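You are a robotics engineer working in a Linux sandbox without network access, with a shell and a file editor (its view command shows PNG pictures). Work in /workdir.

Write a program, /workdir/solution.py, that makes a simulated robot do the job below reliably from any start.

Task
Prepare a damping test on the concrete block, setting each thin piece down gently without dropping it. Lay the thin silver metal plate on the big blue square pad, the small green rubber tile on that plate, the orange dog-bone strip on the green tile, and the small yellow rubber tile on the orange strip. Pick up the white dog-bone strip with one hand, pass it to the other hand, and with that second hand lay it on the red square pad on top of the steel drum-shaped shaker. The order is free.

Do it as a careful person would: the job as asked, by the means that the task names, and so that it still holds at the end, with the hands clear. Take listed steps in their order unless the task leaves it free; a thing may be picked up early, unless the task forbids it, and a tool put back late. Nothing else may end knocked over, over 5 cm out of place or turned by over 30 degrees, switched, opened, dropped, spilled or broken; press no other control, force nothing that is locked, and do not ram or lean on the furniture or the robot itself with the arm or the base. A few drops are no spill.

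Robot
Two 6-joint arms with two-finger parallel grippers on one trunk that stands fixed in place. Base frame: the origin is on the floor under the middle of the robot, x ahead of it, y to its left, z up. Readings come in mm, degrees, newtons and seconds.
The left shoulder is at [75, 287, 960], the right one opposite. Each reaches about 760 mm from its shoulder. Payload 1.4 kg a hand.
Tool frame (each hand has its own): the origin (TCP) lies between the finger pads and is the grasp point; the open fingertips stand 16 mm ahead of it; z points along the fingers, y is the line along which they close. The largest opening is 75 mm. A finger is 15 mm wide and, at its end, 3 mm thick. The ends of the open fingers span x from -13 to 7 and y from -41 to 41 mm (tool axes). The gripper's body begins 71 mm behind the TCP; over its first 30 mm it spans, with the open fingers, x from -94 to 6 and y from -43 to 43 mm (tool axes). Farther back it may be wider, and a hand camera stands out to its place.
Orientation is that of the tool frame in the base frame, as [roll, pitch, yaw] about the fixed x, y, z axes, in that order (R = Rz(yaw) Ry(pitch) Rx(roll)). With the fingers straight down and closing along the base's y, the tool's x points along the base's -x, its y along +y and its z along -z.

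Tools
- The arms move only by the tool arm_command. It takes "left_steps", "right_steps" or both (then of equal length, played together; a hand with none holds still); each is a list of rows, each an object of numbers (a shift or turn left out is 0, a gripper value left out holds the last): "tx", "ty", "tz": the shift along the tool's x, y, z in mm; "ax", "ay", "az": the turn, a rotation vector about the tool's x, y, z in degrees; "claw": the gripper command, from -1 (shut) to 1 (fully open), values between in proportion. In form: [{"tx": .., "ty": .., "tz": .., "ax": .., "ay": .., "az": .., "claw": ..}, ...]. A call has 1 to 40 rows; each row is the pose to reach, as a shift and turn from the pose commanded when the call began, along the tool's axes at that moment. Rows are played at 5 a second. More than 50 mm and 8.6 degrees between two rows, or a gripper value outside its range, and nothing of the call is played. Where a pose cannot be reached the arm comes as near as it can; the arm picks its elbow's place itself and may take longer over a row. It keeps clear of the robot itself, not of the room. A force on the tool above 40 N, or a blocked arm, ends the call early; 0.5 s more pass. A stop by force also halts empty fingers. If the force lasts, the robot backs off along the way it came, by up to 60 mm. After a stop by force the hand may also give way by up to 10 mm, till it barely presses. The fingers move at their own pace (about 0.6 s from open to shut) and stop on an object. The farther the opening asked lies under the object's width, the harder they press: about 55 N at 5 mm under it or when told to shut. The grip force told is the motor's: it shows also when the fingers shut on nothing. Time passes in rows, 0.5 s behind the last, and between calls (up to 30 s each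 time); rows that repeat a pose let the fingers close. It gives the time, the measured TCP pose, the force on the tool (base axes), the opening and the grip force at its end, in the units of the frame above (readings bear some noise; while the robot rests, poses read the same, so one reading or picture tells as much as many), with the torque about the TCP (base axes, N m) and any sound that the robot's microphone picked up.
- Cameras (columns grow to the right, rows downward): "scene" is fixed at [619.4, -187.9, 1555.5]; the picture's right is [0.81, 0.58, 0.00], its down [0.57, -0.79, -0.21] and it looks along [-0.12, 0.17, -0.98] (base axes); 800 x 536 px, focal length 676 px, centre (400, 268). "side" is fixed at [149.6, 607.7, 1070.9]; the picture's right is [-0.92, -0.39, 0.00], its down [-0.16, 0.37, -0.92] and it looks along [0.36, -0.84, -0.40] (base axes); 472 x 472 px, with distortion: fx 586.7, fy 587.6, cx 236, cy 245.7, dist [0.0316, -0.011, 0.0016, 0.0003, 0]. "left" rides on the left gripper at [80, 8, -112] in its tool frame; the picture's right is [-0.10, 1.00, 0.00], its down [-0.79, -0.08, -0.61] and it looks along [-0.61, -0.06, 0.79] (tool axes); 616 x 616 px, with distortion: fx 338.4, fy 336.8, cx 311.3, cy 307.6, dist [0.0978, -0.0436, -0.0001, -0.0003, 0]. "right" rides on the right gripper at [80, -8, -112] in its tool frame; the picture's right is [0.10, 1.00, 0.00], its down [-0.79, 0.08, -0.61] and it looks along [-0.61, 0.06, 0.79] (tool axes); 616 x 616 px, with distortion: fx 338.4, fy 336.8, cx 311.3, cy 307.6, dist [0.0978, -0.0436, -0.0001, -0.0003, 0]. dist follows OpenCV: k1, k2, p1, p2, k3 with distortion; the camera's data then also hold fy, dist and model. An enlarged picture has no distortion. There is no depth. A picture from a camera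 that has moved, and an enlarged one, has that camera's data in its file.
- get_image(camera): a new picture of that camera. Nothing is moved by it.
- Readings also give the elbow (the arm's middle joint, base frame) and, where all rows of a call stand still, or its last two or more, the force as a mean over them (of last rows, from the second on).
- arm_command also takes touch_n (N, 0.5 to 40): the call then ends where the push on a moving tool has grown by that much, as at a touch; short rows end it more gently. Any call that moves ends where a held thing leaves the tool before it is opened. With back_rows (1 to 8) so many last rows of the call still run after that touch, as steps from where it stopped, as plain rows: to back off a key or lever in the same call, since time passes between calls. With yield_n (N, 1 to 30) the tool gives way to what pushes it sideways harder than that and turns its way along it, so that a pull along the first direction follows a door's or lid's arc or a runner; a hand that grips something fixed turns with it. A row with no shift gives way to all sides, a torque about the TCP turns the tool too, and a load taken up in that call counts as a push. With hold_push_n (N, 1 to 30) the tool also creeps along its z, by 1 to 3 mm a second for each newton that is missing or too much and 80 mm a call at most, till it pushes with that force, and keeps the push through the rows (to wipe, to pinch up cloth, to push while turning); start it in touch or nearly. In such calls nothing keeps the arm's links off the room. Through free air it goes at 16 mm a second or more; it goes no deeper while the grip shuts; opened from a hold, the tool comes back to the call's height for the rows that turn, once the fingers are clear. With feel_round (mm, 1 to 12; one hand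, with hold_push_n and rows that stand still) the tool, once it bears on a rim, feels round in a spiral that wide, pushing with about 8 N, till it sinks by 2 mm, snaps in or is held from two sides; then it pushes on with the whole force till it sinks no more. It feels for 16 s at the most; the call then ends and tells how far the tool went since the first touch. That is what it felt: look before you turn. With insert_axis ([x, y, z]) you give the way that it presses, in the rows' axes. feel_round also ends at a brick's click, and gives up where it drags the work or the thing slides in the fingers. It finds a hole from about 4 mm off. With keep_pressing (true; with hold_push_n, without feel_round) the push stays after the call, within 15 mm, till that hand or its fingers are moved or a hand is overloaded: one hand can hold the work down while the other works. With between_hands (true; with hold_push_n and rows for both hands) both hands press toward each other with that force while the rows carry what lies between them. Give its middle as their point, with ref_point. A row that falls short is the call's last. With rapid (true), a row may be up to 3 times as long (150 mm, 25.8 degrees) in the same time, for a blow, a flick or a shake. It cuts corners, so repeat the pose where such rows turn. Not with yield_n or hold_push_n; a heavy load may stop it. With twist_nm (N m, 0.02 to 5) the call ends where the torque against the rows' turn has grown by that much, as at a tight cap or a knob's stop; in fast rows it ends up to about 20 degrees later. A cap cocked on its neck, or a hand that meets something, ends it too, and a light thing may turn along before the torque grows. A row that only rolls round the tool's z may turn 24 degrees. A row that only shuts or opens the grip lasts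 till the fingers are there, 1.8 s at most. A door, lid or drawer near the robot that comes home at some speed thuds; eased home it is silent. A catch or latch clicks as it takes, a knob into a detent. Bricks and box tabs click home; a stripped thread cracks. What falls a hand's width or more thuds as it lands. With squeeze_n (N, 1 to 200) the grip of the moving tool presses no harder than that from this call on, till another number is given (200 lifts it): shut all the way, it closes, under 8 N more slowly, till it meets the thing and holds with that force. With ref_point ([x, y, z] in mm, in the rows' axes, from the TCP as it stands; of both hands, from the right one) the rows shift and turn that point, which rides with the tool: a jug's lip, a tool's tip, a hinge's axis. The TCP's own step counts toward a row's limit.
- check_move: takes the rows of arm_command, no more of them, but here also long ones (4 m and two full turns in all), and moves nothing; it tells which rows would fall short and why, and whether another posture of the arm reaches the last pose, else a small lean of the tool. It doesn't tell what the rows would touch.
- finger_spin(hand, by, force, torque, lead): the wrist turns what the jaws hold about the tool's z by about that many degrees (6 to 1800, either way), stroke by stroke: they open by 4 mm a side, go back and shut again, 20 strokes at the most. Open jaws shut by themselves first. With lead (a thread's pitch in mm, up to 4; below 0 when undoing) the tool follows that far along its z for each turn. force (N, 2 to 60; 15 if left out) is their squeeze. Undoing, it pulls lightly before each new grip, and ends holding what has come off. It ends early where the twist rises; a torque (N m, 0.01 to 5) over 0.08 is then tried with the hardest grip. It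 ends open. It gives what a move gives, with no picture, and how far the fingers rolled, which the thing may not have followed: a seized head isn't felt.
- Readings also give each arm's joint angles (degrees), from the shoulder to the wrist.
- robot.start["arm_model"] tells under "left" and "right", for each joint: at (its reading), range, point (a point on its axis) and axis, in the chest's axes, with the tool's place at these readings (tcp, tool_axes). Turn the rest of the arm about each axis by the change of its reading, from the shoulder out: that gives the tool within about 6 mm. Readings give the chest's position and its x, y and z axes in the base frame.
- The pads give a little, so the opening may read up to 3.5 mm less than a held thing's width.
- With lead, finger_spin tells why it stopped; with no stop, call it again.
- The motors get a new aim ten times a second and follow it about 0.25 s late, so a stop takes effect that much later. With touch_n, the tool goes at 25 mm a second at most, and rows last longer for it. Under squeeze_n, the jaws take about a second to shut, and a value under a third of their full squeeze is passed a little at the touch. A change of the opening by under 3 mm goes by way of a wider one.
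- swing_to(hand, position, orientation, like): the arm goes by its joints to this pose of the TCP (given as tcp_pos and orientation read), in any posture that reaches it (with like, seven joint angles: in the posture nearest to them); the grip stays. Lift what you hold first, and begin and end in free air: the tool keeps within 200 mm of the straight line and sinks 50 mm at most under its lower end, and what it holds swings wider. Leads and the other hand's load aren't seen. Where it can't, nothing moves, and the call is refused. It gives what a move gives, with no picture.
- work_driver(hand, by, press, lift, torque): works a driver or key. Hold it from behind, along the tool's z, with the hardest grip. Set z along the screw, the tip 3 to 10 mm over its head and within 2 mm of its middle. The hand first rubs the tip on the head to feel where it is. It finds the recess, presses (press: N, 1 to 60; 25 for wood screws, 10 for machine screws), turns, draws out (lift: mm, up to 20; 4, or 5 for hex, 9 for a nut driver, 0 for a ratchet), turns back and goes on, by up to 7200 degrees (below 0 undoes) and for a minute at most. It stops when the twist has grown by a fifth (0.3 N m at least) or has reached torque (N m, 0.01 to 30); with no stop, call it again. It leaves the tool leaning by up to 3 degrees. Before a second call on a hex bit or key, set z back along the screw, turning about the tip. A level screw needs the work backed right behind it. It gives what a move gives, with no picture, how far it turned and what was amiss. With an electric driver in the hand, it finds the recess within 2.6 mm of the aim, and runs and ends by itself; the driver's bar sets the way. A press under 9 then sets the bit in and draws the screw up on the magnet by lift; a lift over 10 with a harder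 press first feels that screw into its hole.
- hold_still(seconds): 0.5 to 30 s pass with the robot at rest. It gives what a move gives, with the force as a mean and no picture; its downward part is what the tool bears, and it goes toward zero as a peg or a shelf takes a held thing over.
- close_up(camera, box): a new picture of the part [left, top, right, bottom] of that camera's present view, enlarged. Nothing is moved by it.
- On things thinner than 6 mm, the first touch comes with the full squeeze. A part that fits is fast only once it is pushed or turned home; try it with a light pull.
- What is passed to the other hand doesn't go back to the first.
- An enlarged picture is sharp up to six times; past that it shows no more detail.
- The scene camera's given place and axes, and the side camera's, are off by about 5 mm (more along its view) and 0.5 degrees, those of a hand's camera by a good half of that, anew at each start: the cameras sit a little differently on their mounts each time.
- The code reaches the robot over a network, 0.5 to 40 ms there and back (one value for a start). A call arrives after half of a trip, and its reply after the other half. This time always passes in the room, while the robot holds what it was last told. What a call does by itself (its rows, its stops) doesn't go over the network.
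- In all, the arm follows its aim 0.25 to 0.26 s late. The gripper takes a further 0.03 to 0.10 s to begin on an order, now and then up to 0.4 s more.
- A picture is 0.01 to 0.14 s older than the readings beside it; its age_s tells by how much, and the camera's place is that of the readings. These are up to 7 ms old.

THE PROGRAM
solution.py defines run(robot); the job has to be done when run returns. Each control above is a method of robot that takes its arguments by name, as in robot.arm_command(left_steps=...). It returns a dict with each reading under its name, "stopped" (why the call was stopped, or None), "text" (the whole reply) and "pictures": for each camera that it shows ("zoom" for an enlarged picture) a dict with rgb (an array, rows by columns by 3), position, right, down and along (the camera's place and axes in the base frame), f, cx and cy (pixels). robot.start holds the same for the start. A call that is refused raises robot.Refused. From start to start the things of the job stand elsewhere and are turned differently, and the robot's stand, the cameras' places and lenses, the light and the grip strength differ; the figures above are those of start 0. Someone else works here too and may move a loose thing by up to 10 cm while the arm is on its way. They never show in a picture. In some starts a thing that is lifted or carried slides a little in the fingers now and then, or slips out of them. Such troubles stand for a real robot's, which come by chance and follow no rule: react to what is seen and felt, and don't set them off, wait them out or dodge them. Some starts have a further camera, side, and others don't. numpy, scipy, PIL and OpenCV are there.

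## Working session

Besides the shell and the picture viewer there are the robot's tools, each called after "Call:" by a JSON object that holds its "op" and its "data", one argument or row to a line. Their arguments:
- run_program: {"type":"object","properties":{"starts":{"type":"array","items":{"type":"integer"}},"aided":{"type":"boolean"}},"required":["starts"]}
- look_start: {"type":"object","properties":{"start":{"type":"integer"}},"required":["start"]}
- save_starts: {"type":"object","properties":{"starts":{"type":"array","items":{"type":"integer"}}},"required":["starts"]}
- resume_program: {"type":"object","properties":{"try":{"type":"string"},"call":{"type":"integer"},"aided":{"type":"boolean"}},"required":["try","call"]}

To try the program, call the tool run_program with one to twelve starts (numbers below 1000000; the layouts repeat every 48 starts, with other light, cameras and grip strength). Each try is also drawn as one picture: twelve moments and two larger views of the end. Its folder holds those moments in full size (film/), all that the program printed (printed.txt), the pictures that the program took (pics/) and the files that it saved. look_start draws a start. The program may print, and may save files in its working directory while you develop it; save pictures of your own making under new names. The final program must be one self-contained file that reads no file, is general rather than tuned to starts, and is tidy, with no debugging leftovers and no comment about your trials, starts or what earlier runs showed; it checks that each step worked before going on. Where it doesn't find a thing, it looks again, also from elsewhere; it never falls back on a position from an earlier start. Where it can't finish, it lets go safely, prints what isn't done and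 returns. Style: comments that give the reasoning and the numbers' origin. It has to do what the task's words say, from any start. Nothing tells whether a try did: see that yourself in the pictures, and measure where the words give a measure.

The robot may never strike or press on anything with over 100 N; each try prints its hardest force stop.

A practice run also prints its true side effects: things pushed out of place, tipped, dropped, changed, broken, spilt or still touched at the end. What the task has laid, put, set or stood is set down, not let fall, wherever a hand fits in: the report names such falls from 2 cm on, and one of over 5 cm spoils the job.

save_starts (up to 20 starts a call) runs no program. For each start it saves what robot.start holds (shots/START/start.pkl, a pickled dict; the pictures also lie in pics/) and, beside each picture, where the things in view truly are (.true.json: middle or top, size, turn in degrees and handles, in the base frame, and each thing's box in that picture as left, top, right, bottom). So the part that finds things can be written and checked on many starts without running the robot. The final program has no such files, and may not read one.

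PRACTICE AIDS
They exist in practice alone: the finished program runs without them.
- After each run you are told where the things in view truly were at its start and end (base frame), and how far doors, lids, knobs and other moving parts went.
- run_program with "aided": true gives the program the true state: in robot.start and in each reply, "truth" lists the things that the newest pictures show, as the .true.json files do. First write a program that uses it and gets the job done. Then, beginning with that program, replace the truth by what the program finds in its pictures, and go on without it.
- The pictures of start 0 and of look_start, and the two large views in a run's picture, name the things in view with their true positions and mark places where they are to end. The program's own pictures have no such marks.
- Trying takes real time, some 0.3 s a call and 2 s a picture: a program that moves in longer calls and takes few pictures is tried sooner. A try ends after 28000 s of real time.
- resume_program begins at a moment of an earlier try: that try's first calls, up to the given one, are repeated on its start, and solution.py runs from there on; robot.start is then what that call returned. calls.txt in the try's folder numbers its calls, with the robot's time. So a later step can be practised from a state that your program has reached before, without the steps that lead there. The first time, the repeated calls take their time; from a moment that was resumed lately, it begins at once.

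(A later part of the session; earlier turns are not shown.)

```bash
cd /workdir && cat src/p3_vision.py
```

```text
# ----------------------------------------------------------------------------
# Pictures
# ----------------------------------------------------------------------------
# Hue (degrees, concrete at the origin of the chroma plane) and its spread over lamps and cameras.
HUES = {"red": (22, 13), "orange": (54, 15), "board": (58, 14), "yellow": (82, 11), "green": (174, 35), "blue": (251, 25)}
ROUNDING = {"red": 2.0, "blue": 2.0, "green": 1.6, "yellow": 1.6, "board": 2.0}  # radius of the edges
LABEL = (25.0, 10.4)  # on the plate
BOARD_SIZE = (270, 345, 22)
# A finger's outline as its hand's camera sees it (tool axes, y from the gripping face): up the outer
# side, over the tip and down the inner side.
FINGER_SILHOUETTE = np.array([(6.6, 11.7, -22), (5.5, 7.8, -10.4), (6.1, 2.6, 16), (5.5, 0.1, 16), (-5.5, 0.1, 16), (-25.7, 0.1, -8)])


def ramp(x, low, high):
    return np.clip((x - low) / (high - low), 0, 1)


def chroma(rgb):
    r, g, b = np.moveaxis(rgb + 8, -1, 0)
    mean = (r + g + b) / 3
    return (r - g) / mean, ((r + g) / 2 - b) / mean, mean


def likeness(name, rgb):
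    """How well colours suit a thing, from 0 to 1."""
    a, b, mean = chroma(rgb)
    saturation = np.hypot(a, b)
    if name not in HUES:
        return ramp(saturation, 0.35, 0.22)
    hue, spread = HUES[name]
    off = np.abs(wrap(np.degrees(np.arctan2(b, a)) - hue))
    like = ramp(off, 1.7 * spread, spread) * ramp(saturation, 0.13, 0.27)
    return like + (np.maximum(like, 0.45) - like) * ramp(mean, 30, 18)  # deep shade could be any colour


def colour_gains(picture):
    """Gains that take out a camera's colour cast; most of a wide picture is grey floor and concrete."""
    rgb = np.asarray(picture["rgb"], np.float32)[::4, ::4].reshape(-1, 3)
    a, b, mean = chroma(rgb)
    lit = (mean > np.percentile(mean, 45)) & (mean < max(225, np.percentile(mean, 70)))
    cast = rgb[lit & (np.hypot(a - np.median(a[lit]), b - np.median(b[lit])) < 0.15)].mean(0)
    cast *= (1.015, 1, 0.975)  # concrete is a little warmer than that mixture
    return cast.mean() / cast


class View:
    """A picture with its lens. The camera frame has x to the right, y down and z along the view."""

    def __init__(self, picture, gains):
        self.rgb = np.asarray(picture["rgb"], np.float32) * gains
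        self.size = np.array(self.rgb.shape[1::-1])
        axes = np.array([picture[k] for k in ("right", "down", "along")], float).T
        self.camera = pose(picture["position"], Rotation.from_matrix(axes).as_matrix())
        self.f = np.array([picture["f"], picture.get("fy") or picture["f"]])
        self.centre = np.array([picture["cx"], picture["cy"]]) - 0.5
        self.dist = np.zeros(5) if picture.get("dist") is None else np.array(picture["dist"], float)

    def pixels(self, points):
        q = (points - self.camera[:3, 3]) @ self.camera[:3, :3]
        depth = np.maximum(q[..., 2], 1e-3)
        x, y = q[..., 0] / depth, q[..., 1] / depth
        r = np.minimum(x * x + y * y, 2.0)
        k1, k2, p1, p2, k3 = self.dist
        g = 1 + r * (k1 + r * (k2 + r * k3))
        return np.stack([x * g + 2 * p1 * x * y + p2 * (r + 2 * x * x),
                         y * g + p1 * (r + 2 * y * y) + 2 * p2 * x * y], -1) * self.f + self.centre

    def colours(self, points):
        """Colours at a two-dimensional array of points."""
        uv = np.clip(self.pixels(points), -5, 2000).astype(np.float32)
        return cv2.remap(self.rgb, uv[..., 0], uv[..., 1], cv2.INTER_LINEAR, borderMode=cv2.BORDER_REPLICATE)

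    def shows(self, points, hulls=()):
        """Which points (n, 3) lie in the picture with none of the convex hulls in front of them."""
        uv = self.pixels(points)
        seen = ((uv > 3) & (uv < self.size - 4)).all(-1)
        eye = self.camera[:3, 3]
        rays = np.ascontiguousarray((points - eye).T, np.float32)
        for planes in hulls:
            start = (planes[:, :3] @ eye + planes[:, 3]).astype(np.float32)
            front = start > 0
            if front.any():
                # A ray is stopped if it has passed all planes that face the eye before it leaves by another.
                rate = (planes[:, :3].astype(np.float32) / -(start[:, None] + np.float32(1e-6))) @ rays
                entry = rate[front].min(0)
                seen &= (entry < 1) | (entry < rate[~front].max(0, initial=0))
        return seen

    def pixel_size(self, points):
        return ((points - self.camera[:3, 3]) @ self.camera[:3, 2]) / self.f[0]


def hull(points):
    return np.unique(ConvexHull(points).equations.round(5), axis=0)


def solid_hull(solid, grow=0.0):
    half = solid.half + grow
    if len(half) == 2:
        normals = np.vstack([turn(2, np.arange(0, 360, 22.5))[:, :3, 0], [(0, 0, 1), (0, 0, -1)]])
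        reach = np.r_[np.full(16, half[0]), half[1], half[1]]
    else:
        normals, reach = np.vstack([np.eye(3), -np.eye(3)]), np.r_[half, half]
    normals = normals @ solid.place[:3, :3].T
    return np.c_[normals, -reach - normals @ solid.place[:3, 3]]


def hand_hulls(tool, opening):
    """Fingers and palm, 1.5 mm oversize."""
    x, z = FINGER_OUTLINE.T
    thick = 3 + (16 - z) * 24 / 73
    hulls = [hull(apply(tool, np.vstack([np.c_[x, s * (opening / 2 + y), z] for y in (0 * thick, thick)])))
             for s in (-1, 1)]
    return [h - (0, 0, 0, 1.5) for h in hulls] + [solid_hull(box((-100, 12), (-58, 58), (-125, -66)).moved(tool))]


def arm_hulls(side, q, opening):
    """A whole arm as seen by another camera, 6 mm oversize."""
    F = frames(side, q)
    rays = np.array([(x, y, z) for x in (-1, 0, 1) for y in (-1, 0, 1) for z in (-1, 0, 1) if x or y or z], float)
    rays /= norm(rays, axis=1)[:, None]
    parts = list(zip(F, LINKS)) + [(F[4], PALM[-13:-9]), (F[4], PALM[-9:-1])]
    return [h - (0, 0, 0, 4) for h in hand_hulls(F[4], opening)] + \
        [hull(apply(M, (s[:, None, :3] + (s[:, None, 3:] + 6) * rays).reshape(-1, 3))) for M, s in parts]


def outline(name):
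    """Corners of a thing seen from above, anticlockwise, and its height."""
    x, y, z = BOARD_SIZE if name == "board" else SIZE[name]
    x, y = x / 2, y / 2
    half = [(x, -y), (x, y)]
    if name in STRIPS:
        half += [(TAB_FROM, y), (NECK_TO, NECK_WIDTH / 2), (-NECK_TO, NECK_WIDTH / 2), (-TAB_FROM, y)]
    return np.vstack([half, -np.array(half)]), z


def piece_hulls(name, M, grow=0.0):
    if name not in STRIPS:
        x, y, z = np.array(BOARD_SIZE if name == "board" else SIZE[name]) / 2
        return [solid_hull(Solid(M @ pose((0, 0, z)), (x, y, z)), grow)]
    corners, height = outline(name)
    parts = corners[corners[:, 0] > 0], corners[corners[:, 0] < 0], corners[np.abs(corners[:, 0]) < TAB_FROM] * (1.2, 1)
    return [hull(apply(M, [(x, y, z) for x, y in part for z in (0, height)])) - (0, 0, 0, grow) for part in parts]


def visible_edges(name, eye, spacing):
    """Points on the edges that stand out from this eye, in the thing's frame: the points, the way
    along each edge and the way out of the thing square to the line of sight."""
    corners, height = outline(name)
    radius = ROUNDING.get(name, 0.0)
    corners = corners - radius * np.sign(corners)
    low, high, up = radius, height - radius, np.array([0, 0, 1.0])
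    ends = np.roll(corners, -1, 0)
    sides = np.c_[(ends - corners) @ ((0, -1), (1, 0)) / norm(ends - corners, axis=1)[:, None], np.zeros(len(ends))]
    facing = (sides[:, :2] * (eye[:2] - corners)).sum(1) > 0
    top, bottom = eye[2] > high, eye[2] < low
    lines = []
    for i, (a, b) in enumerate(zip(corners, ends)):
        # White and silver have no colour to tell their flanks by, so their top edges count all round.
        if top != facing[i] or top and name in ("white", "plate"):
            lines.append(((*a, high), (*b, high), sides[i] - up if top and facing[i] else sides[i] + up))
        if bottom != facing[i] and not (top and name == "white"):
            lines.append(((*a, low), (*b, low), sides[i] - up))
        if facing[i] != facing[i - 1] and np.cross(sides[i - 1], sides[i])[2] > 0 and name != "white":
            lines.append(((*a, low), (*a, high), sides[i] + sides[i - 1]))
    if name == "plate" and top:
        label = np.c_[np.sign(corners) * LABEL / 2, np.full(4, high)]
        lines += [(label[i], label[(i + 1) % 4], sides[i]) for i in range(4)]
    points, along, out = sample_lines(lines, eye, spacing)
    return points + radius * out, along, out


def sample_lines(lines, eye, spacing):
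    points, along, out = [np.zeros((0, 3))], [np.zeros((0, 3))], [np.zeros((0, 3))]
    for a, b, outward in lines:
        a, b = np.array(a, float), np.array(b, float)
        n = int(norm(b - a) / spacing + 0.3)
        P = a + (b - a) * ((np.arange(n) + 0.7) / (n + 0.4))[:, None]
        T = np.broadcast_to((b - a) / norm(b - a), P.shape)
        W = np.cross(P - eye, T)
        keep = norm(W, axis=1) > 0.15 * norm(P - eye, axis=1)  # edges seen end-on tell nothing
        W = W / norm(W, axis=1)[:, None] * np.sign(W @ outward)[:, None]
        points.append(P[keep]), along.append(T[keep]), out.append(W[keep])
    return np.vstack(points), np.vstack(along), np.vstack(out)


def find_edges(view, name, points, along, out, reach):
    """For each point, how far out (mm) the thing's edge lies in the picture, and how clear it is (0 to 1)."""
    pixel = view.pixel_size(points)[:, None]
    step = np.maximum(0.6 * pixel, reach / 22)
    n = int(np.ceil((reach / step).max()))
    t = np.arange(-n - 6, n + 7) * step
    line = points[:, None] + t[..., None] * out[:, None]
    rgb = sum(view.colours(line + k * np.maximum(pixel, 0.4)[..., None] * along[:, None]) for k in (-1, 0, 1)) / 3
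    rgb = cv2.GaussianBlur(rgb, (5, 1), 0.9)
    brightness = rgb.mean(-1)
    slope = norm(rgb[:, 2:] - rgb[:, :-2], axis=-1) / (brightness[:, 1:-1] + 60)
    slope, t = slope[:, 4:-4], t[:, 5:-5]

    def either_side(values):
        return values[:, :-10] / 2 + values[:, 2:-8] / 2, values[:, 10:] / 2 + values[:, 8:-2] / 2

    inside, outside = either_side(likeness(name, rgb))
    inner, outer = either_side(np.log(brightness + 15))
    if name in HUES:
        fitting = np.clip(inside - outside, 0, 1)
    elif name == "white":
        fitting = inside * ramp(inner - outer, 0.02, 0.15)
    elif name == "finger":
        fitting = ramp(outer - inner, 0.1, 0.5) * ramp(inner, 4.9, 4.6)
    else:
        fitting = inside
    clear = fitting * slope ** 2 / (slope ** 2 + 0.05 ** 2)
    merit = clear * slope ** 0.3 * np.exp(-0.5 * (t / reach) ** 2) * (np.abs(t) <= reach + step)
    merit[:, 1:-1] *= (slope[:, 1:-1] >= slope[:, :-2]) & (slope[:, 1:-1] >= slope[:, 2:])
    rows, i = np.arange(len(points)), 1 + merit[:, 1:-1].argmax(1)
    before, peak, after = (slope[rows, i + k] for k in (-1, 0, 1))
    between = np.clip((after - before) / (2 * (2 * peak - before - after) + 1e-9), -0.5, 0.5)
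    return t[rows, i] + between * step[:, 0], clear[rows, i] * (merit[rows, i] > 0)


def spread(*sigmas):
    """Covariance of a pose that may be off by so much along and about its own axes (mm, degrees)."""
    return np.diag((np.array(sigmas, float) + 1e-3) ** 2)


def motion_rows(M, points, out):
    """How far points move along `out` for each unit of a small shift and turn of the frame M."""
    R = M[:3, :3]
    return np.c_[out @ R, np.radians(np.cross(points - M[:3, 3], out) @ R)]


def seen_from(covariance, M):
    """The covariance of a frame, told for another frame that is fixed at M in it."""
    A = np.vstack([motion_rows(np.eye(4), M[:3, 3], M[:3, :3].T), np.c_[np.zeros((3, 3)), M[:3, :3].T]])
    return A @ covariance @ A.T


class Item:
    """A thing in a fit: its pose, the covariance of that, and whether it rides with the camera.
    The fit leaves the share of its edges that are in sight, and the share of those that were found."""

    def __init__(self, name, M, covariance, held=False):
        self.name, self.pose, self.covariance, self.held = name, M, covariance, held
        self.seen, self.support, self.quality = 0.0, 0.0, 0.0

    def hulls(self):
        return piece_hulls(self.name, self.pose, -0.8)

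    def model(self, eye, spacing):
        return visible_edges(self.name, eye, max(spacing, 12.0 if self.name == "board" else 2.5))

    def edges(self, view, hulls):
        P, T, W = self.model(apply(inv(self.pose), view.camera[:3, 3]), 3 * float(view.pixel_size(self.pose[:3, 3])))
        P, T, W = apply(self.pose, P), T @ self.pose[:3, :3].T, W @ self.pose[:3, :3].T
        seen = view.shows(P, hulls)
        if self.name in STRIPS:
            seen &= view.shows(P + 0.3 * W, piece_hulls(self.name, self.pose, -0.3))
        self.seen = seen.mean() if len(P) else 0.0
        return P[seen], T[seen], W[seen]


class Fingers(Item):
    """The open fingers as their own camera sees them; they tell how that camera sits on its mount."""

    def __init__(self, tool, opening):
        super().__init__("finger", tool, spread(5, 5, 5, 0.2, 0.2, 0.2), True)
        self.opening = opening

    def hulls(self):
        return []

    def model(self, eye, spacing):
        parts = []
        for s in (-1, 1):
            corners = (FINGER_SILHOUETTE + (0, self.opening / 2, 0)) * (1, s, 1)
            outward = ((0, s, 0), (0, s, 0), (1, 0, 1), (0, -s, 0), (0, -s, 0))
            parts += [sample_lines([line], eye, min(1.5, norm(line[1] - line[0]) / 4))
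                      for line in zip(corners, corners[1:], outward)]
        return [np.vstack(arrays) for arrays in zip(*parts)]


def fit(view, items, covariance, fixed=(), riding=(), reaches=(6, 4, 2.5, 1.5, 1), expected=None):
    """Moves the camera and the items until their edges lie on those in the picture, seeking them within
    ever smaller reaches (mm). `covariance` is that of the camera about its expected pose; the new one is
    returned. `fixed` are hulls that hide things, and `riding` are such hulls in camera axes."""
    expected = view.camera if expected is None else expected
    first = [inv(view.camera) @ item.pose if item.held else item.pose for item in items]
    x = np.r_[untwist(inv(expected) @ view.camera), np.zeros(6 * len(items))]
    information = prior = block_diag(inv(covariance), *[inv(item.covariance) for item in items])
    for reach in reaches:
        hulls = list(fixed) + [h @ inv(view.camera) for h in riding]
        own = [item.hulls() for item in items]
        J, offsets, clear, noise, owner = [], [], [], [], []
        for k, item in enumerate(items):
            P, T, W = item.edges(view, hulls + [h for j, hs in enumerate(own) if j != k for h in hs])
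            item.support = 0.0
            if len(P) >= 5:
                pixel = view.pixel_size(P)
                t, c = find_edges(view, item.name, P, T, W, max(reach, 1.5 * np.median(pixel)))
                rows = np.zeros((len(P), len(x)))
                rows[:, 6 * k + 6:6 * k + 12] = motion_rows(item.pose, P, W)
                rows[:, :6] = 0 if item.held else -motion_rows(view.camera, P, W)
                J.append(rows), offsets.append(t), clear.append(c), owner.append(np.full(len(P), k))
                noise.append(np.hypot(0.5 * pixel, 0.6 if item.name == "board" else 0.25))
        if not J:
            break
        J, offsets, clear, noise, owner = np.vstack(J), *map(np.concatenate, (offsets, clear, noise, owner))
        dx = np.zeros(len(x))
        for scale in (1, 0.6, 0.35, 0.25, 0.25):
            width = np.maximum(scale * reach, 1.3 * noise)
            # Neighbouring points share their errors, so only every fourth counts as a measurement.
            weight = clear / (1 + ((offsets - J @ dx) / width) ** 2) ** 2 / np.maximum(noise, 0.15 * reach) ** 2 / 4
            information = prior + J.T @ (J * weight[:, None])
            dx = np.linalg.solve(information, J.T @ (weight * offsets) - prior @ x)
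        x += dx
        view.camera = expected @ twist(x[:6])
        found = ramp(clear, 0.1, 0.5) * (np.abs(offsets - J @ dx) < 2.2 * noise)
        for k, item in enumerate(items):
            item.pose = (view.camera @ first[k] if item.held else first[k]) @ twist(x[6 * k + 6:6 * k + 12])
            item.support = float(found[owner == k].mean()) if (owner == k).any() else 0.0
    return inv(information)[:6, :6]


# ----------------------------------------------------------------------------
# Searching a level plane for a piece
# ----------------------------------------------------------------------------
CELL = 1.5  # mm per cell of the top views that are searched


def stencil(corners, size):
    """Filled outline (mm about the middle) on a square of cells."""
    mask = np.zeros((size, size), np.uint8)
    cv2.fillPoly(mask, [np.round((corners / CELL + size // 2) * 16).astype(np.int32)], 255, cv2.LINE_AA, 4)
    return mask.astype(np.float32) / 255


def unit_sum(kernel):
    return kernel / (np.abs(kernel).sum() + 1e-9)


def orientation_field(image, floor):
    """Edge directions as doubled angles in two channels, so that the sign of an edge does not count."""
    x, y = cv2.Sobel(image, cv2.CV_32F, 1, 0), cv2.Sobel(image, cv2.CV_32F, 0, 1)
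    return np.stack([x * x - y * y, 2 * x * y]) / (x * x + y * y + floor ** 2)


def search(view, name, middle, reach, yaws, hulls, allowed=None, count=3):
    """Likely (score, pose), best first, of a piece lying at the height of `middle` and within `reach` of it."""
    corners, height = outline(name)
    size = 2 * int((norm(corners[0]) + 22) / CELL) + 1
    ticks = np.arange(-int(reach / CELL) - size // 2, int(reach / CELL) + size // 2 + 1) * CELL
    grid = np.stack([*np.meshgrid(ticks, ticks), np.full((len(ticks),) * 2, height)], -1) + middle
    seen = view.shows(grid[::3, ::3].reshape(-1, 3) + (0, 0, 1), hulls).reshape(grid[::3, ::3].shape[:2])
    seen = cv2.resize(seen.astype(np.float32), grid.shape[:2], interpolation=cv2.INTER_LINEAR)
    if not seen.any():
        return []
    rgb = view.colours(grid)
    like = likeness(name, rgb) * ramp(rgb.max(-1), 15, 30)
    bright = cv2.GaussianBlur(np.log(rgb.mean(-1) + 15), (0, 0), 0.7)
    if name == "white":
        # White is at least a quarter brighter than the concrete, and narrower than 32 mm.
        like *= ramp(cv2.morphologyEx(bright, cv2.MORPH_TOPHAT, np.ones((21, 21), np.uint8)), 0.06, 0.2)
    layers = [(like - 0.35) * seen]
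    if name == "plate":
        # The plate mirrors anything, so it is known by its edges, its label and the dark text on that.
        text = ramp(cv2.morphologyEx(bright, cv2.MORPH_BLACKHAT, np.ones((5, 5), np.uint8)), 0.04, 0.22)
        layers = [text * like * seen] + [cv2.GaussianBlur(f * seen, (0, 0), 0.9) for f in orientation_field(bright, 0.1)]
    # The flanks that face the camera show as if the underside lay shifted towards it.
    sight = view.camera[:3, 3] - middle
    shift = np.clip(sight[:2] * height / max(sight[2], 30), -18, 18) * (name in HUES)
    padded = [fft.next_fast_len(len(ticks), True)] * 2
    spectra = [fft.rfft2(layer.astype(np.float32), padded) for layer in layers]
    best, best_yaw = np.full(seen.shape, -9, np.float32), np.zeros(seen.shape, np.float32)
    for yaw in yaws:
        R = turn(2, yaw)[:2, :2].T
        inside = np.max([stencil(corners @ R + k * shift, size) for k in (0, 0.5, 1)], 0)
        ring = cv2.dilate(inside, np.ones((7, 7), np.uint8)) - inside
        kernels = [unit_sum(inside) - unit_sum(ring)]
        if name == "plate":
            label = stencil(np.sign(corners) * LABEL / 2 @ R, size)
            rims = [orientation_field(shape, 2.0) for shape in (inside, label)]
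            rims = [rim / np.hypot(*rim).sum() for rim in rims]
            kernels = [0.7 * (unit_sum(label) - unit_sum(inside - label)), *(0.8 * rims[0] + 0.2 * rims[1])]
        product = sum(a * fft.rfft2(k.astype(np.float32), padded).conj() for a, k in zip(spectra, kernels))
        score = np.roll(fft.irfft2(product, padded), size // 2, (0, 1))[:len(ticks), :len(ticks)]
        best_yaw[score > best], best = yaw, np.maximum(score, best)
    best[np.abs(grid[..., :2] - middle[:2]).max(-1) > reach] = -9
    if allowed is not None:
        best[best > 0.2] *= allowed(grid[best > 0.2] - (0, 0, height))
    found = []
    for _ in range(count):
        i, j = np.unravel_index(best.argmax(), best.shape)
        if best[i, j] < max([0.2] + [0.6 * s for s, _ in found]):
            break
        found.append((float(best[i, j]), flat(*grid[i, j, :2], middle[2], best_yaw[i, j])))
        best[max(i - 12, 0):i + 13, max(j - 12, 0):j + 13] = -9
    return found


def symmetry(name):
    return 90 if SIZE[name][0] == SIZE[name][1] else 180


def recognise(view, name, middle, reach, hulls, yaws=None, allowed=None):
    """The best find of a search that its edges bear out, as an Item, or None."""
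    yaws = np.arange(0, symmetry(name), 7.5) if yaws is None else yaws
    finds = []
    for score, M in search(view, name, np.asarray(middle, float), reach, yaws, hulls, allowed):
        item, trial = Item(name, M, spread(6, 6, 0, 0, 0, 8)), copy.copy(view)
        # The camera may rise and lean a little about the piece, as its pose is not yet known for sure.
        leeway = seen_from(spread(0, 0, 5, 2, 2, 0), inv(M) @ view.camera)
        fit(trial, [item], leeway, hulls, reaches=(5, 3, 1.5, 1))
        item.quality = score * item.support
        if item.support > 0.6 and item.quality > (0.38 if name == "plate" else 0.25):
            finds.append(item)
    return max(finds, key=lambda item: item.quality, default=None)


def find_bench(view, hulls):
    """Poses of the bench and the red pad from a view from above, or None. The pad marks the shaker's axis;
    the wooden board and the black side plates give the heading. The robot faces the bench's front."""
    red = recognise(view, "red", (600, 0, TABLE_TOP), 600, hulls, np.arange(0, 90, 10))
    if red is None:
        return None
    x, y = (a.ravel() for a in np.meshgrid(np.arange(-165, 166, 6.0), np.arange(-201, 202, 6.0)))
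    around = np.c_[x, y, np.full(len(x), BOARD_TOP + 0.5)][(np.abs(x) > 110) | (np.abs(y) > 133)]
    plates = np.array([(x, y, 876) for x in range(-104, 105, 4) for y in (-124.5, 124.5)], float)
    rig, scores = [solid_hull(s) for s in SHAKER + NEIGHBOURS], {}
    for yaw in np.arange(-80, 80, 2.0):
        bench, local = flat(*red.pose[:2, 3], 0, yaw), copy.copy(view)
        local.camera = inv(bench) @ view.camera
        P = around[local.shows(around, rig + [h @ bench for h in hulls])]
        if len(P) > 20:
            expected = ~local.shows(P + 0.05 * (P - local.camera[:3, 3]), [solid_hull(BOARD)])
            wood = likeness("board", local.colours(P[None])[0])
            dark = ramp(local.colours(plates[None])[0].mean(-1), 110, 70) * local.shows(plates)
            scores[yaw] = np.minimum(wood, expected).sum() / (np.maximum(wood, expected).sum() + 1) + 0.5 * dark.mean()
    yaw = max(scores, key=scores.get, default=None)
    return (flat(*red.pose[:2, 3], 0, yaw), red.pose) if scores and scores[yaw] > 0.5 else None
```

```bash
cd /workdir && cat src/p5_arm.py && cat dev/mk.py && cat dev/lib.py dev/viz.py dev/logs.py
```

```text
# ----------------------------------------------------------------------------
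# An arm: where it truly is, and how to bring it to a pose despite friction
# ----------------------------------------------------------------------------
class Trouble(Exception):
    """A step did not work out; the job looks again and goes on from what it sees."""


ROW_KEYS = ("tx", "ty", "tz", "ax", "ay", "az")
# Degrees that each joint stays behind its aim through friction; refined as the arm moves.
LAG = np.array([0.22, 0.72, 0.3, 0.45, 0.35, 0.28])
# The readings' error is taken as an offset of each joint (degrees; together the 2 to 6 degrees
# at the hand) and a shift of the whole arm (mm), which also takes up the scene camera's error.
ERROR_SPREAD = (1.0, 1.0, 1.2, 2.3, 2.0, 2.0, 10, 10, 4)


class Arm:
    def __init__(self, robot, side):
        self.robot, self.side = robot, side
        self.read(robot.start)
        self.aim = self.q.copy()
        self.lag = np.array([-LAG, LAG])
        self.claw = 1.0
        self.error, self.doubt = np.zeros(9), spread(*ERROR_SPREAD)
        self.mount = inv(self.reading) @ View(robot.start["pictures"][side], 1).camera
        self.mount_errors = []
        self.load, self.hold, self.width = None, None, None  # the held piece, its pose in tool axes, its gripped width

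    def read(self, reply):
        R = Rotation.from_euler("xyz", reply[self.side + "_orientation"], degrees=True).as_matrix()
        self.reading = pose(reply[self.side + "_tcp_pos"], R)
        self.q = inverse(self.side, self.reading)
        self.opening = reply[self.side + "_grip_width"]

    def tool(self, error=None):
        error = self.error if error is None else error
        return pose(error[6:]) @ forward(self.side, self.q + error[:6])

    def joints_for(self, tools):
        return np.clip(inverse(self.side, pose(-self.error[6:]) @ tools) - self.error[:6], Q_MIN - 2, Q_MAX + 1)

    def load_spheres(self):
        return piece_spheres(self.load, self.hold) if self.load else None

    def spheres(self):
        centres, radii = arm_spheres(self.side, self.q + self.error[:6], self.opening, self.load_spheres())
        return centres + self.error[6:], radii

    def hulls(self):
        return [h @ pose(-self.error[6:]) for h in arm_hulls(self.side, self.q + self.error[:6], self.opening)]

    # What the hand's camera tells about the arm

    def camera(self, error=None):
        slip = np.median(self.mount_errors, 0) if self.mount_errors else np.zeros(3)
        return self.tool(error) @ pose(-slip) @ self.mount

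    def place_camera(self, view):
        """Takes the newest reading from a picture, checks the mount by the fingers in it and puts its camera right."""
        self.reading = view.camera @ inv(self.mount)
        self.q = inverse(self.side, self.reading)
        if not self.load and len(self.mount_errors) < 7 and self.opening > 20:
            slip = np.median(self.mount_errors, 0) if self.mount_errors else np.zeros(3)
            fingers, view.camera = Fingers(pose(slip), self.opening), self.mount
            fit(view, [fingers], spread(0, 0, 0, 0, 0, 0), reaches=(8, 6, 4, 2.5, 1.5, 1, 0.7))
            if fingers.support > 0.7:
                self.mount_errors.append(fingers.pose[:3, 3])
        view.camera = self.camera()

    def sensitivity(self):
        return np.stack([untwist(inv(self.camera()) @ self.camera(self.error + 0.01 * e)) / 0.01 for e in np.eye(9)], 1)

    def camera_covariance(self):
        J = self.sensitivity()
        return J @ self.doubt @ J.T

    def learn(self, camera, covariance):
        """Kalman update from a fitted camera pose; the fit has already weighed it against the expected one."""
        before = self.camera_covariance()
        gain = self.doubt @ self.sensitivity().T @ inv(before)
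        for _ in range(3):
            self.error = self.error + gain @ untwist(inv(self.camera()) @ camera)
        self.doubt = self.doubt - gain @ (before - covariance) @ gain.T

    # Moving

    def anchor(self):
        """Rows count from the commanded pose, which is not told; a swing to the present pose makes it known."""
        angles = Rotation.from_matrix(self.reading[:3, :3]).as_euler("xyz", degrees=True)
        try:
            self.aim = self.q
            self.read(self.robot.swing_to(hand=self.side, position=self.reading[:3, 3].tolist(), orientation=angles.tolist()))
        except self.robot.Refused:
            pass

    def play(self, aims, **options):
        """Sends joint aims as rows, with more put in where a step would exceed 45 mm or 8 degrees."""
        aims = np.vstack([self.aim, aims])
        poses = forward(self.side, aims)
        steps = untwist(inv(poses[:-1]) @ poses[1:])
        parts = np.ceil(np.maximum(norm(steps[:, :3], axis=1) / 45, norm(steps[:, 3:], axis=1) / 8) + 1e-6).astype(int)
        aims = np.vstack([np.linspace(a, b, n + 1)[1:] for a, b, n in zip(aims, aims[1:], parts)])
        for first in range(0, len(aims), 40):
            part, q, place = aims[first:first + 40], self.q, self.reading[:3, 3]
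            rows = [dict(zip(ROW_KEYS, v.tolist()), claw=float(self.claw))
                    for v in untwist(inv(forward(self.side, self.aim)) @ forward(self.side, part))]
            reply = self.robot.arm_command(**{self.side + "_steps": rows}, **options)
            self.read(reply)
            # Play in the gears and sag change the error: by 0.1 degrees with any move, more with a long one.
            moved = np.abs(self.q - q)
            self.doubt = self.doubt + spread(*(np.minimum(moved / 2, 0.1) + 0.008 * moved),
                                             *[0.2 + 0.006 * norm(self.reading[:3, 3] - place)] * 3)
            self.aim = self.q.copy() if reply["stopped"] else part[-1]
            if reply["stopped"]:
                raise Trouble(f"the {self.side} arm was stopped: {reply['stopped']}")

    def glide(self, tools, free=True):
        """Moves through true tool poses. Each joint's aim leads by its friction in the way that it is going."""
        q = np.vstack([self.q, self.q, self.q, self.joints_for(tools)])
        way = np.clip((q[3:] - q[:-3]) / 0.08, -1, 1)
        self.play(q[3:] + self.lag.mean(0) + way * (self.lag[1] - self.lag[0]) / 2)
        if free:
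            for j in np.flatnonzero(np.abs(q[-1] - q[-4]) > 0.15):
                k = int(way[-1, j] > 0)
                behind = np.clip(self.aim[j] - self.q[j], self.lag[k, j] - 0.6, self.lag[k, j] + 0.6)
                self.lag[k, j] += 0.35 * (behind - self.lag[k, j])

    def follow(self, corners, pace, free=True):
        """Along straight legs, at most `pace` mm a row, slower at both ends."""
        way = np.r_[0, np.cumsum(path_length(corners))]
        t = np.linspace(0, 1, int(1.5 * way[-1] / pace) + 3)[1:]
        s = way[-1] * (t - np.sin(2 * np.pi * t) / (4 * np.pi))
        self.glide(from_coordinates(np.stack([np.interp(s, way, c) for c in corners.T], 1)), free)

    def straight(self, tool, pace=12.0, free=True):
        self.follow(np.array([to_coordinates(self.side, M) for M in (self.tool(), tool)]), pace, free)

    def miss(self, tool):
        """How far the fingertips are from where a pose puts them (mm, tool axes), and the turn (degrees)."""
        return untwist(inv(tool @ pose(TIP)) @ self.tool() @ pose(TIP))

    def settle(self, tool, tolerance=1.5, tries=4):
        """The joints stick and slip by about 1 mm at the hand, so a pose may take several goes."""
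        for _ in range(tries):
            miss = self.miss(tool)
            if norm(miss[:3]) < tolerance and norm(miss[3:]) < 0.7 * tolerance:
                break
            self.straight(tool)

    def grip(self, opening, **options):
        self.claw = float(np.clip(opening / 37.5 - 1, -1, 1))
        self.play([self.aim] * 2, **options)
import sys,glob,pickle,numpy as np
parts=[open(f).read() for f in sorted(glob.glob('/workdir/src/p[0-9]_*.py'))]
s=''.join(parts)
for f in sys.argv[1:]:
    t=open(f).read()
    if 'LAY' in t:
        L=pickle.load(open('/workdir/dev/layouts.pkl','rb'))
        s+='\nLAY=[(np.array(b),{n:np.array(m) for n,m in p.items()}) for b,p in '+repr([(b.round(5).tolist(),{n:m.round(5).tolist() for n,m in p.items()}) for b,p in L])+']\n'
    s+='\n'+t
open('/workdir/solution.py','w').write(s)
import glob,sys
import os; os.environ["OMP_NUM_THREADS"]=os.environ["OPENBLAS_NUM_THREADS"]="1"
sys.path.insert(0,'/workdir/dev')
for _f in sorted(glob.glob('/workdir/src/p[0-9]_*.py')): exec(compile(open(_f).read(),_f,'exec'))
np.set_printoptions(precision=2,suppress=True,linewidth=200)
exec(open('/workdir/dev/viz.py').read())
from logs import *
import pickle,time
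LAY=pickle.load(open('/workdir/dev/layouts.pkl','rb'))
cv2.setNumThreads(1)
def draw(view,items,hulls=(),scale=1,gamma=1):
    im=np.clip(255*(view.rgb/255)**gamma,0,255).astype(np.uint8); im=cv2.resize(im,None,fx=scale,fy=scale,interpolation=cv2.INTER_CUBIC)
    own=[i.hulls() for i in items]
    for k,it in enumerate(items):
        it=copy.copy(it); P,T,W=it.edges(view,list(hulls)+[h for j,hs in enumerate(own) if j!=k for h in hs])
        if len(P)<1: continue
        t,c=find_edges(view,it.name,P,T,W,max(1,1.5*np.median(view.pixel_size(P))))
        for p,tt,cc,px in zip(P,t,c,view.pixel_size(P)):
            u=(view.pixels(p)+.5)*scale-.5; ok=cc>.3 and abs(tt)<2.2*np.hypot(.5*px,.25)
            cv2.circle(im,tuple((u*16).round().astype(int)),16,(0,255,255) if ok else (255,0,255),-1,cv2.LINE_AA,4)
    return im
import pickle,cv2,numpy as np
def loadlog(d):
    L=pickle.load(open(f'/workdir/runs/{d}/log.pkl','rb'))
    for e in L['log']: e['pic']['rgb']=cv2.imdecode(e['pic']['rgb'],1)
    return L
def sheet(ims,cols,h=None,out='/tmp/m.png',tags=None):
    if h: ims=[cv2.resize(i,(int(i.shape[1]*h/i.shape[0]),h),interpolation=cv2.INTER_AREA) for i in ims]
    H=max(i.shape[0] for i in ims); W=max(i.shape[1] for i in ims); cols=min(cols,len(ims))
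    M=np.zeros((H*((len(ims)+cols-1)//cols),W*cols,3),np.uint8)
    for k,i in enumerate(ims):
        if i.ndim==2: i=np.dstack([i]*3)
        y,x=(k//cols)*H,(k%cols)*W; M[y:y+i.shape[0],x:x+i.shape[1]]=i
        if tags: cv2.putText(M,str(tags[k]),(x+3,y+14),0,0.5,(255,0,255),1)
    cv2.imwrite(out,M[...,::-1])
```

```bash
cd /workdir && cat exp/collect.py && cat dev/t_scene.py dev/t_hand.py dev/geo.py && ls runs/007_start0 runs/007_start0/pics | head -50 && cat runs/007_start0/printed.txt | head -40
```

```text
import pickle,time
np.set_printoptions(precision=2,suppress=True,linewidth=200)
def named(things):
    o={}; strips=[]
    for t in things:
        if 'size' not in t: continue
        M=flat(t['centre'][0],t['centre'][1],t['centre'][2]-t['size'][2]/2,t['yaw'])
        if t['name']=='shim': o['plate']=M
        elif t['name']=='impact pad': o['red' if t['centre'][2]>800 else 'blue']=M
        elif t['name']=='rubber sample': o['yellow' if t['centre'][2]>575 else 'green']=M
    return o
def proj(p,P):
    R=np.array([p['right'],p['down'],p['along']]).T; q=(np.asarray(P)-p['position'])@R
    return q[...,:2]/q[...,2:]*p['f']+(p['cx'],p['cy'])
def run(robot):
    tr=named(robot.start['truth'])
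    k=int(np.argmin([sum(norm(tr[n][:3,3]-L[1][n][:3,3]) for n in tr) for L in LAY])); print('layout',k)
    w=World(*LAY[k]); arms={s:Arm(robot,s) for s in OTHER}; log=[]
    def snap(cam,tag,box=None):
        r=robot.get_image(camera=cam) if box is None else robot.close_up(camera=cam,box=[int(b) for b in box])
        p=dict(r['pictures'][cam if box is None else 'zoom']); p['rgb']=cv2.imencode('.png',p['rgb'])[1]
        log.append(dict(cam=cam,tag=tag,pic=p,zoom=box is not None,truth=r.get('truth'),arms={s:dict(reading=a.reading,command=a.command,opening=a.opening) for s,a in arms.items()}))
        return p
    def go(a,goal,claw=None,op=75):
        o=arms[OTHER[a.side]]; t=time.process_time()
        c,least=plan_path(w,a.side,a.command,goal,op,other=arm_spheres(o.side,o.q,75))
        st=a.follow(c,claw=claw); print(' go',a.side,'least %.0f'%least,'len %.0f'%path_length(c).sum(),'cpu %.1f'%(time.process_time()-t),st,a.q-inverse(a.side,goal),flush=True)
    sp=robot.start['pictures']['scene']
    uv=proj(sp,[w.pieces[n][:3,3] for n in w.pieces if n!='red']); lo=uv.min(0)-50; hi=uv.max(0)+50
    snap('scene','all',np.r_[lo.clip(0),np.minimum(hi,sp['rgb'].shape[1::-1])])
    for s,a in arms.items(): snap(s,'tips',[180,170,440,430])
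    home={s:a.command.copy() for s,a in arms.items()}
    pw=plan_white(w); jobs=[('white',pw[1],pw[2])]+[(n,)+plan_move(w,n)[1:] for n in('plate','green','orange','yellow')]
    jobs.sort(key=lambda j:j[1]); last=None
    for n,s,g in jobs:
        a=arms[s]; T=w.pieces[n]@g.tool(); print(n,s,vars(g))
        if last and last!=s: go(arms[last],home[last])
        last=s
        go(a,raised(T,110),claw=g.opening/37.5-1); snap(s,n+'110')
        go(a,raised(T,45)); p=snap(s,n+'45'); snap(s,n+'45',[168,60,448,340])
        go(a,raised(T,100))
    a=arms[last]
    if last!='right': go(a,home[last])
    a=arms['right']; sg=max(second_grasps(w,'right')); g=Grasp('white',0,sg[1],sg[2]); M=ranked_lays(w,'white','right',g.hold(),24,w.top('red'))[0][1]
    go(a,raised(M@g.tool(),45)); snap('right','red45'); snap('right','red45',[168,60,448,340])
    pickle.dump(dict(layout=k,log=log,start={c:{x:v for x,v in p.items() if x!='rgb'} for c,p in robot.start['pictures'].items()}),open('log.pkl','wb'))
from lib import *
import geo
ims=[];tags=[]
for s in (range(60) if len(sys.argv)<2 else map(int,sys.argv[1:])):
    st=geo.load(s); B,P=LAY[s%48]; v=View(st['pictures']['scene']); t0=time.time()
    class R: start=st
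    ah=[h for side in OTHER for h in arm_hulls(side,Arm(R,side).q,75)]
    f=find_bench(v,ah)
    if f is None: print(s,'NO BENCH'); continue
    b=f[0]; line=f'{s:2d} b{f[2]:.2f} '+str(untwist(inv(B)@b)[[0,1,5]].round(0)); t1=time.time()
    hulls=ah+rig_hulls(b); w=World(b,{}); items=[Item('red',f[1],(5,5,0,0,0,5)),Item('board',raised(b,550),(5,5,0,0,0,2))]
    for n in('blue','green','yellow','orange','white','plate'):
        z=572 if n=='yellow' else 550
        def allowed(g): return (w.block.distance(g-(0,0,z-550))<12)&((w.board.distance(g)<8) if n=='yellow' else (w.board.distance(g)>3))
        hs=hulls+([] if n=='yellow' else [solid_hull(w.board,2)])+[h for i in items[2:] for h in piece_hulls(i.name,i.pose,1)]
        it=recognise(v,n,apply(b,(0,0,z)),200 if n=='yellow' else 340,np.arange(0,symmetry(n),7.5),hs,allowed)
        if it is None: line+=f' | {n[:2]} ----------------'; continue
        e=norm(it.pose[:2,3]-P[n][:2,3]); ey=wrap(yaw_of(it.pose)-yaw_of(P[n]),symmetry(n))
        line+=f' | {n[:2]} {it.score:.2f} {it.support:.1f} {it.seen:.1f} {e:3.0f}{"!" if e>20 or abs(ey)>8 else " "}'
        if it.quality>.25: items.append(it)
    print(line,'%.1f %.1f'%(t1-t0,time.time()-t1),flush=True)
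    ims.append(draw(v,items,hulls)); tags.append(s)
sheet(ims[:9],3,440,tags=tags)
from lib import *
ims=[];tags=[];out=[]
for run in sys.argv[1:]:
    L=loadlog(run); B,P=LAY[L['layout']]; P=dict(P)
    for e in L['log'][1:]:
        for t in e['truth']:
            if t['name']=='rubber sample' and t['centre'][2]<570: P['green']=flat(*t['centre'][:2],550,t['yaw'])
        if e['tag']=='tips': n='blue'
        else: n=e['tag'].rstrip('0123456789')
        v=View(e['pic']); a=e['arms'][e['cam']]; given=v.camera; t0=time.time()
        riding=hand_hulls(inv(given)@a['reading'],a['opening']); rig=rig_hulls(B)
        f=search(v,n,P[n][:3,3],45,yaw_of(P[n])+np.arange(-12,13,3),rig+[h@inv(given) for h in riding]+(piece_hulls('board',raised(B,550)) if n=='orange' else []))
        if not f: print(run,e['tag'],'none'); continue
        v.camera=P[n]@inv(f[0][1])@v.camera; t1=time.time()
        items=[Item(k,M,(.5,.5,0,0,0,.5)) for k,M in P.items()]+[Item('board',raised(B,550),(1,1,0,0,0,.3))]
        C=fit(v,items,np.diag([15,15,15,4,4,4.])**2,rig,riding,(10,8,6,4,2.5,1.5,1))
        true=v.camera@inv(given)@a['reading']; d=np.r_[true[:3,3]-a['reading'][:3,3],untwist(true@inv(a['reading']))[3:]]
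        q=inverse(e['cam'],a['reading'])
        print(f"{run[4:]} {e['cam'][0]} {e['tag']:10s}",np.round([s for s,_ in f],2),'d',d.round(1),'dq',(inverse(e['cam'],true)-q).round(1),'sd',np.sqrt(np.diag(C)).round(1),' '.join(f'{i.name[:2]}{i.support:.1f}' for i in items if i.seen>.15),'%.1f %.1f'%(t1-t0,time.time()-t1))
        out.append((run,e['cam'],e['tag'],q,a['reading'],a['command'],true,v.camera,C,e['zoom']))
        ims.append(draw(v,items,rig+[h@inv(v.camera) for h in riding])); tags.append(e['tag'])
sheet(ims[:20],5,400,tags=tags); pickle.dump(out,open('/tmp/hand.pkl','wb'))
import numpy as np, cv2, pickle, json, glob
from scipy.spatial.transform import Rotation as Rot
def T(R=None,p=(0,0,0)):
    M=np.eye(4)
    if R is not None: M[:3,:3]=R
    M[:3,3]=p; return M
def Rz(a): a=np.radians(a); c,s=np.cos(a),np.sin(a); return np.array([[c,-s,0],[s,c,0],[0,0,1.]])
def app(M,P): return np.asarray(P,float)@M[:3,:3].T+M[:3,3]
class Cam:
    def __init__(s,p):
        s.rgb=p.get('rgb'); R=np.array([p['right'],p['down'],p['along']],float).T
        s.T=T(Rot.from_matrix(R).as_matrix(),p['position']); s.f=np.array([p['f'],p.get('fy',p['f'])]); s.c=np.array([p['cx'],p['cy']],float)
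        s.d=np.array(p['dist'],float) if p.get('dist') is not None else np.zeros(5)
    def proj(s,P,Tc=None):
        Tc=s.T if Tc is None else Tc
        q=(np.asarray(P,float)-Tc[:3,3])@Tc[:3,:3]; x=q[...,0]/q[...,2]; y=q[...,1]/q[...,2]; r=np.minimum(x*x+y*y,2.0)
        k1,k2,p1,p2,k3=s.d; g=1+r*(k1+r*(k2+r*k3))
        return np.stack([x*g+2*p1*x*y+p2*(r+2*x*x),y*g+p1*(r+2*y*y)+2*p2*x*y],-1)*s.f+s.c-0.5
    def ray(s,uv):
        K=np.array([[s.f[0],0,s.c[0]-.5],[0,s.f[1],s.c[1]-.5],[0,0,1]])
        n=cv2.undistortPoints(np.asarray(uv,float).reshape(-1,1,2),K,s.d).reshape(-1,2)
        return np.c_[n,np.ones(len(n))]@s.T[:3,:3].T
    def onz(s,uv,z):
        r=s.ray(uv); return s.T[:3,3]+r*((z-s.T[2,3])/r[:,2:])
def rect(cam,W,z,xr,yr,res=1.0):
    xs=np.arange(xr[1],xr[0],-res); ys=np.arange(yr[1],yr[0],-res)
    X,Y=np.meshgrid(xs,ys,indexing='ij'); uv=cam.proj(app(W,np.stack([X,Y,np.full_like(X,z)],-1))).astype(np.float32)
    return cv2.remap(cam.rgb,uv[...,0],uv[...,1],cv2.INTER_CUBIC)
def load(s): return pickle.load(open(f'/workdir/shots/{s}/start.pkl','rb'))
def truth(s):
    th={}
    for f in sorted(glob.glob(f'/workdir/shots/{s}/pics/*.true.json')):
        for t in json.load(open(f))['things']:
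            if 'size' in t: th[(t['name'],tuple(t['centre']))]=t
    return list(th.values())
def Wof(s):
    red=[t for t in truth(s) if t['name']=='impact pad' and t['centre'][2]>800][0]
    return T(Rz(red['yaw']+90),red['centre'][:2]+[0])
def loadpic(f):
    p=json.load(open(f.replace('.png','.json'))); p['rgb']=cv2.imread(f)[...,::-1].copy(); return p
from scipy.optimize import least_squares
SG=np.array([[i,j,k] for i in(-1,1) for j in(-1,1) for k in(-1,1)])
def pert(Tc,x): return T(Rot.from_rotvec(x[3:]).as_matrix()@Tc[:3,:3],Tc[:3,3]+x[:3])
def fixcam(c,things,sp=8,sr=0.05):
    H,W=c.rgb.shape[:2]
    th=[t for t in things if 'size' in t and 'box' in t and t['box'][0]>1 and t['box'][1]>1 and t['box'][2]<W-2 and t['box'][3]<H-2]
    P=[app(T(Rz(t['yaw']),t['centre']),SG*np.array(t['size'])/2) for t in th]
    def res(x):
        o=[]
        for t,p in zip(th,P):
            uv=c.proj(p,pert(c.T,x))+0.5; o+=list(np.r_[uv.min(0),uv.max(0)]-t['box'])
        return np.r_[np.array(o)/0.5,x[:3]/sp,x[3:]/sr]
    r=least_squares(res,np.zeros(6),x_scale=[1,1,1,.001,.001,.001],loss='soft_l1'); c.T=pert(c.T,r.x); return r.x,r.fun[:-6]*0.5
def truecam(s,name):
    c=Cam(load(s)['pictures'][name]); x,r=fixcam(c,json.load(open(f'/workdir/shots/{s}/pics/000_{name}.true.json'))['things'],8 if name in('scene','side') else 15,0.012 if name in('scene','side') else 0.07); return c,x,r
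def grid(im,xr,yr,res,step=50):
    im=im.copy()
    for x in range((xr[0]//step+1)*step,xr[1],step):
        r=int((xr[1]-x)/res); im[r,::6]=(0,255,255); cv2.putText(im,str(x),(0,r),0,0.4,(255,0,0))
    for y in range((yr[0]//step+1)*step,yr[1],step):
        r=int((yr[1]-y)/res); im[::6,r]=(0,255,255); cv2.putText(im,str(y),(r,10),0,0.4,(255,0,0))
    return im
def med(ims):
    A=np.sort(np.array(ims),0); n=(A.sum(-1,dtype=np.uint16)>0).sum(0); k=len(A)-1-n//2
    return np.take_along_axis(A,np.repeat(k[None,...,None],3,-1),0)[0]
runs/007_start0:
calls.txt
film
film.png
log.pkl
pics
printed.txt
solution.py

runs/007_start0/pics:
000_left.json
000_left.png
000_right.json
000_right.png
000_scene.json
000_scene.png
000_side.json
000_side.png
001_zoom.json
001_zoom.png
002_zoom.json
002_zoom.png
003_zoom.json
003_zoom.png
006_left.json
006_left.png
008_left.json
008_left.png
009_zoom.json
009_zoom.png
012_left.json
012_left.png
015_left.json
015_left.png
016_zoom.json
016_zoom.png
020_left.json
020_left.png
022_left.json
022_left.png
023_zoom.json
023_zoom.png
028_right.json
028_right.png
031_right.json
031_right.png
032_zoom.json
032_zoom.png
036_right.json
036_right.png
layout 0
white left {'name': 'white', 'heading': 0, 'along': -47, 'tilt': np.float64(15.0), 'lean': 0, 'skew': 0, 'width': 24, 'opening': 37, 'height': 0.0, 'cost': np.float64(0.0)}
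 go left least 88 len 435 cpu 0.0 None [-0.09 -0.43 -0.59  0.84  0.1  -0.18]
 go left least 34 len 65 cpu 0.0 None [-0.09 -0.5   0.2   0.31  0.05 -0.18]
 go left least 34 len 55 cpu 0.0 None [-0.14  0.88 -0.46 -0.31  0.01 -0.14]
orange left {'name': 'orange', 'heading': 0, 'along': -8, 'tilt': np.float64(35.0), 'lean': -8, 'skew': 0, 'width': 8.0, 'opening': 21.0, 'height': 0.0, 'cost': np.float64(0.16428571428571428)}
 go left least 12 len 115 cpu 0.0 None [ 0.18 -1.21  1.74 -0.69 -0.25  0.08]
 go left least 12 len 65 cpu 0.0 None [ 0.17 -1.7   2.38 -0.9  -0.32  0.08]
 go left least 12 len 55 cpu 0.0 None [ 0.04  0.75 -0.27 -0.54 -0.28  0.  ]
yellow left {'name': 'yellow', 'heading': 90, 'along': -7, 'tilt': np.float64(50.0), 'lean': 0, 'skew': 0, 'width': 44, 'opening': 57, 'height': 4.0, 'cost': np.float64(0.1575)}
 go left least 12 len 334 cpu 0.6 None [-0.17  0.85 -0.58  0.94  0.38 -0.4 ]
 go left least 24 len 65 cpu 0.0 None [-0.24 -0.69 -0.08  1.31  0.38 -0.49]
 go left least 24 len 55 cpu 0.0 None [-0.21  0.75 -0.41 -0.1   0.34 -0.45]
plate right {'name': 'plate', 'heading': 0, 'along': 0, 'tilt': np.float64(30.0), 'lean': 0, 'skew': 0, 'width': 30, 'opening': 43, 'height': 0.0, 'cost': np.float64(0.2)}
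 go left least 24 len 436 cpu 0.0 None [-0.13  0.81 -0.15  0.16  0.34  0.07]
 go right least 9 len 400 cpu 0.0 None [ 0.28 -0.71  0.36  0.45  0.29 -0.41]
 go right least 9 len 65 cpu 0.0 None [ 0.28 -0.46  0.17  0.4   0.29 -0.23]
 go right least 9 len 55 cpu 0.0 None [ 0.22  0.84 -0.39 -0.28  0.26 -0.26]
green right {'name': 'green', 'heading': 90, 'along': 0, 'tilt': np.float64(35.0), 'lean': 0, 'skew': 0, 'width': 44, 'opening': 57, 'height': 4.0, 'cost': np.float64(0.05)}
 go right least 9 len 379 cpu 0.7 None [-0.12 -0.31 -0.51  0.33 -0.13  0.34]
 go right least 29 len 65 cpu 0.0 None [ 0.01 -0.72  0.33  0.42 -0.17  0.34]
 go right least 33 len 55 cpu 0.0 None [ 0.08  0.93 -0.58 -0.22 -0.12  0.28]
 go right least 33 len 516 cpu 0.9 None [ 0.45 -0.44  0.28 -0.43 -0.44  0.44]
```

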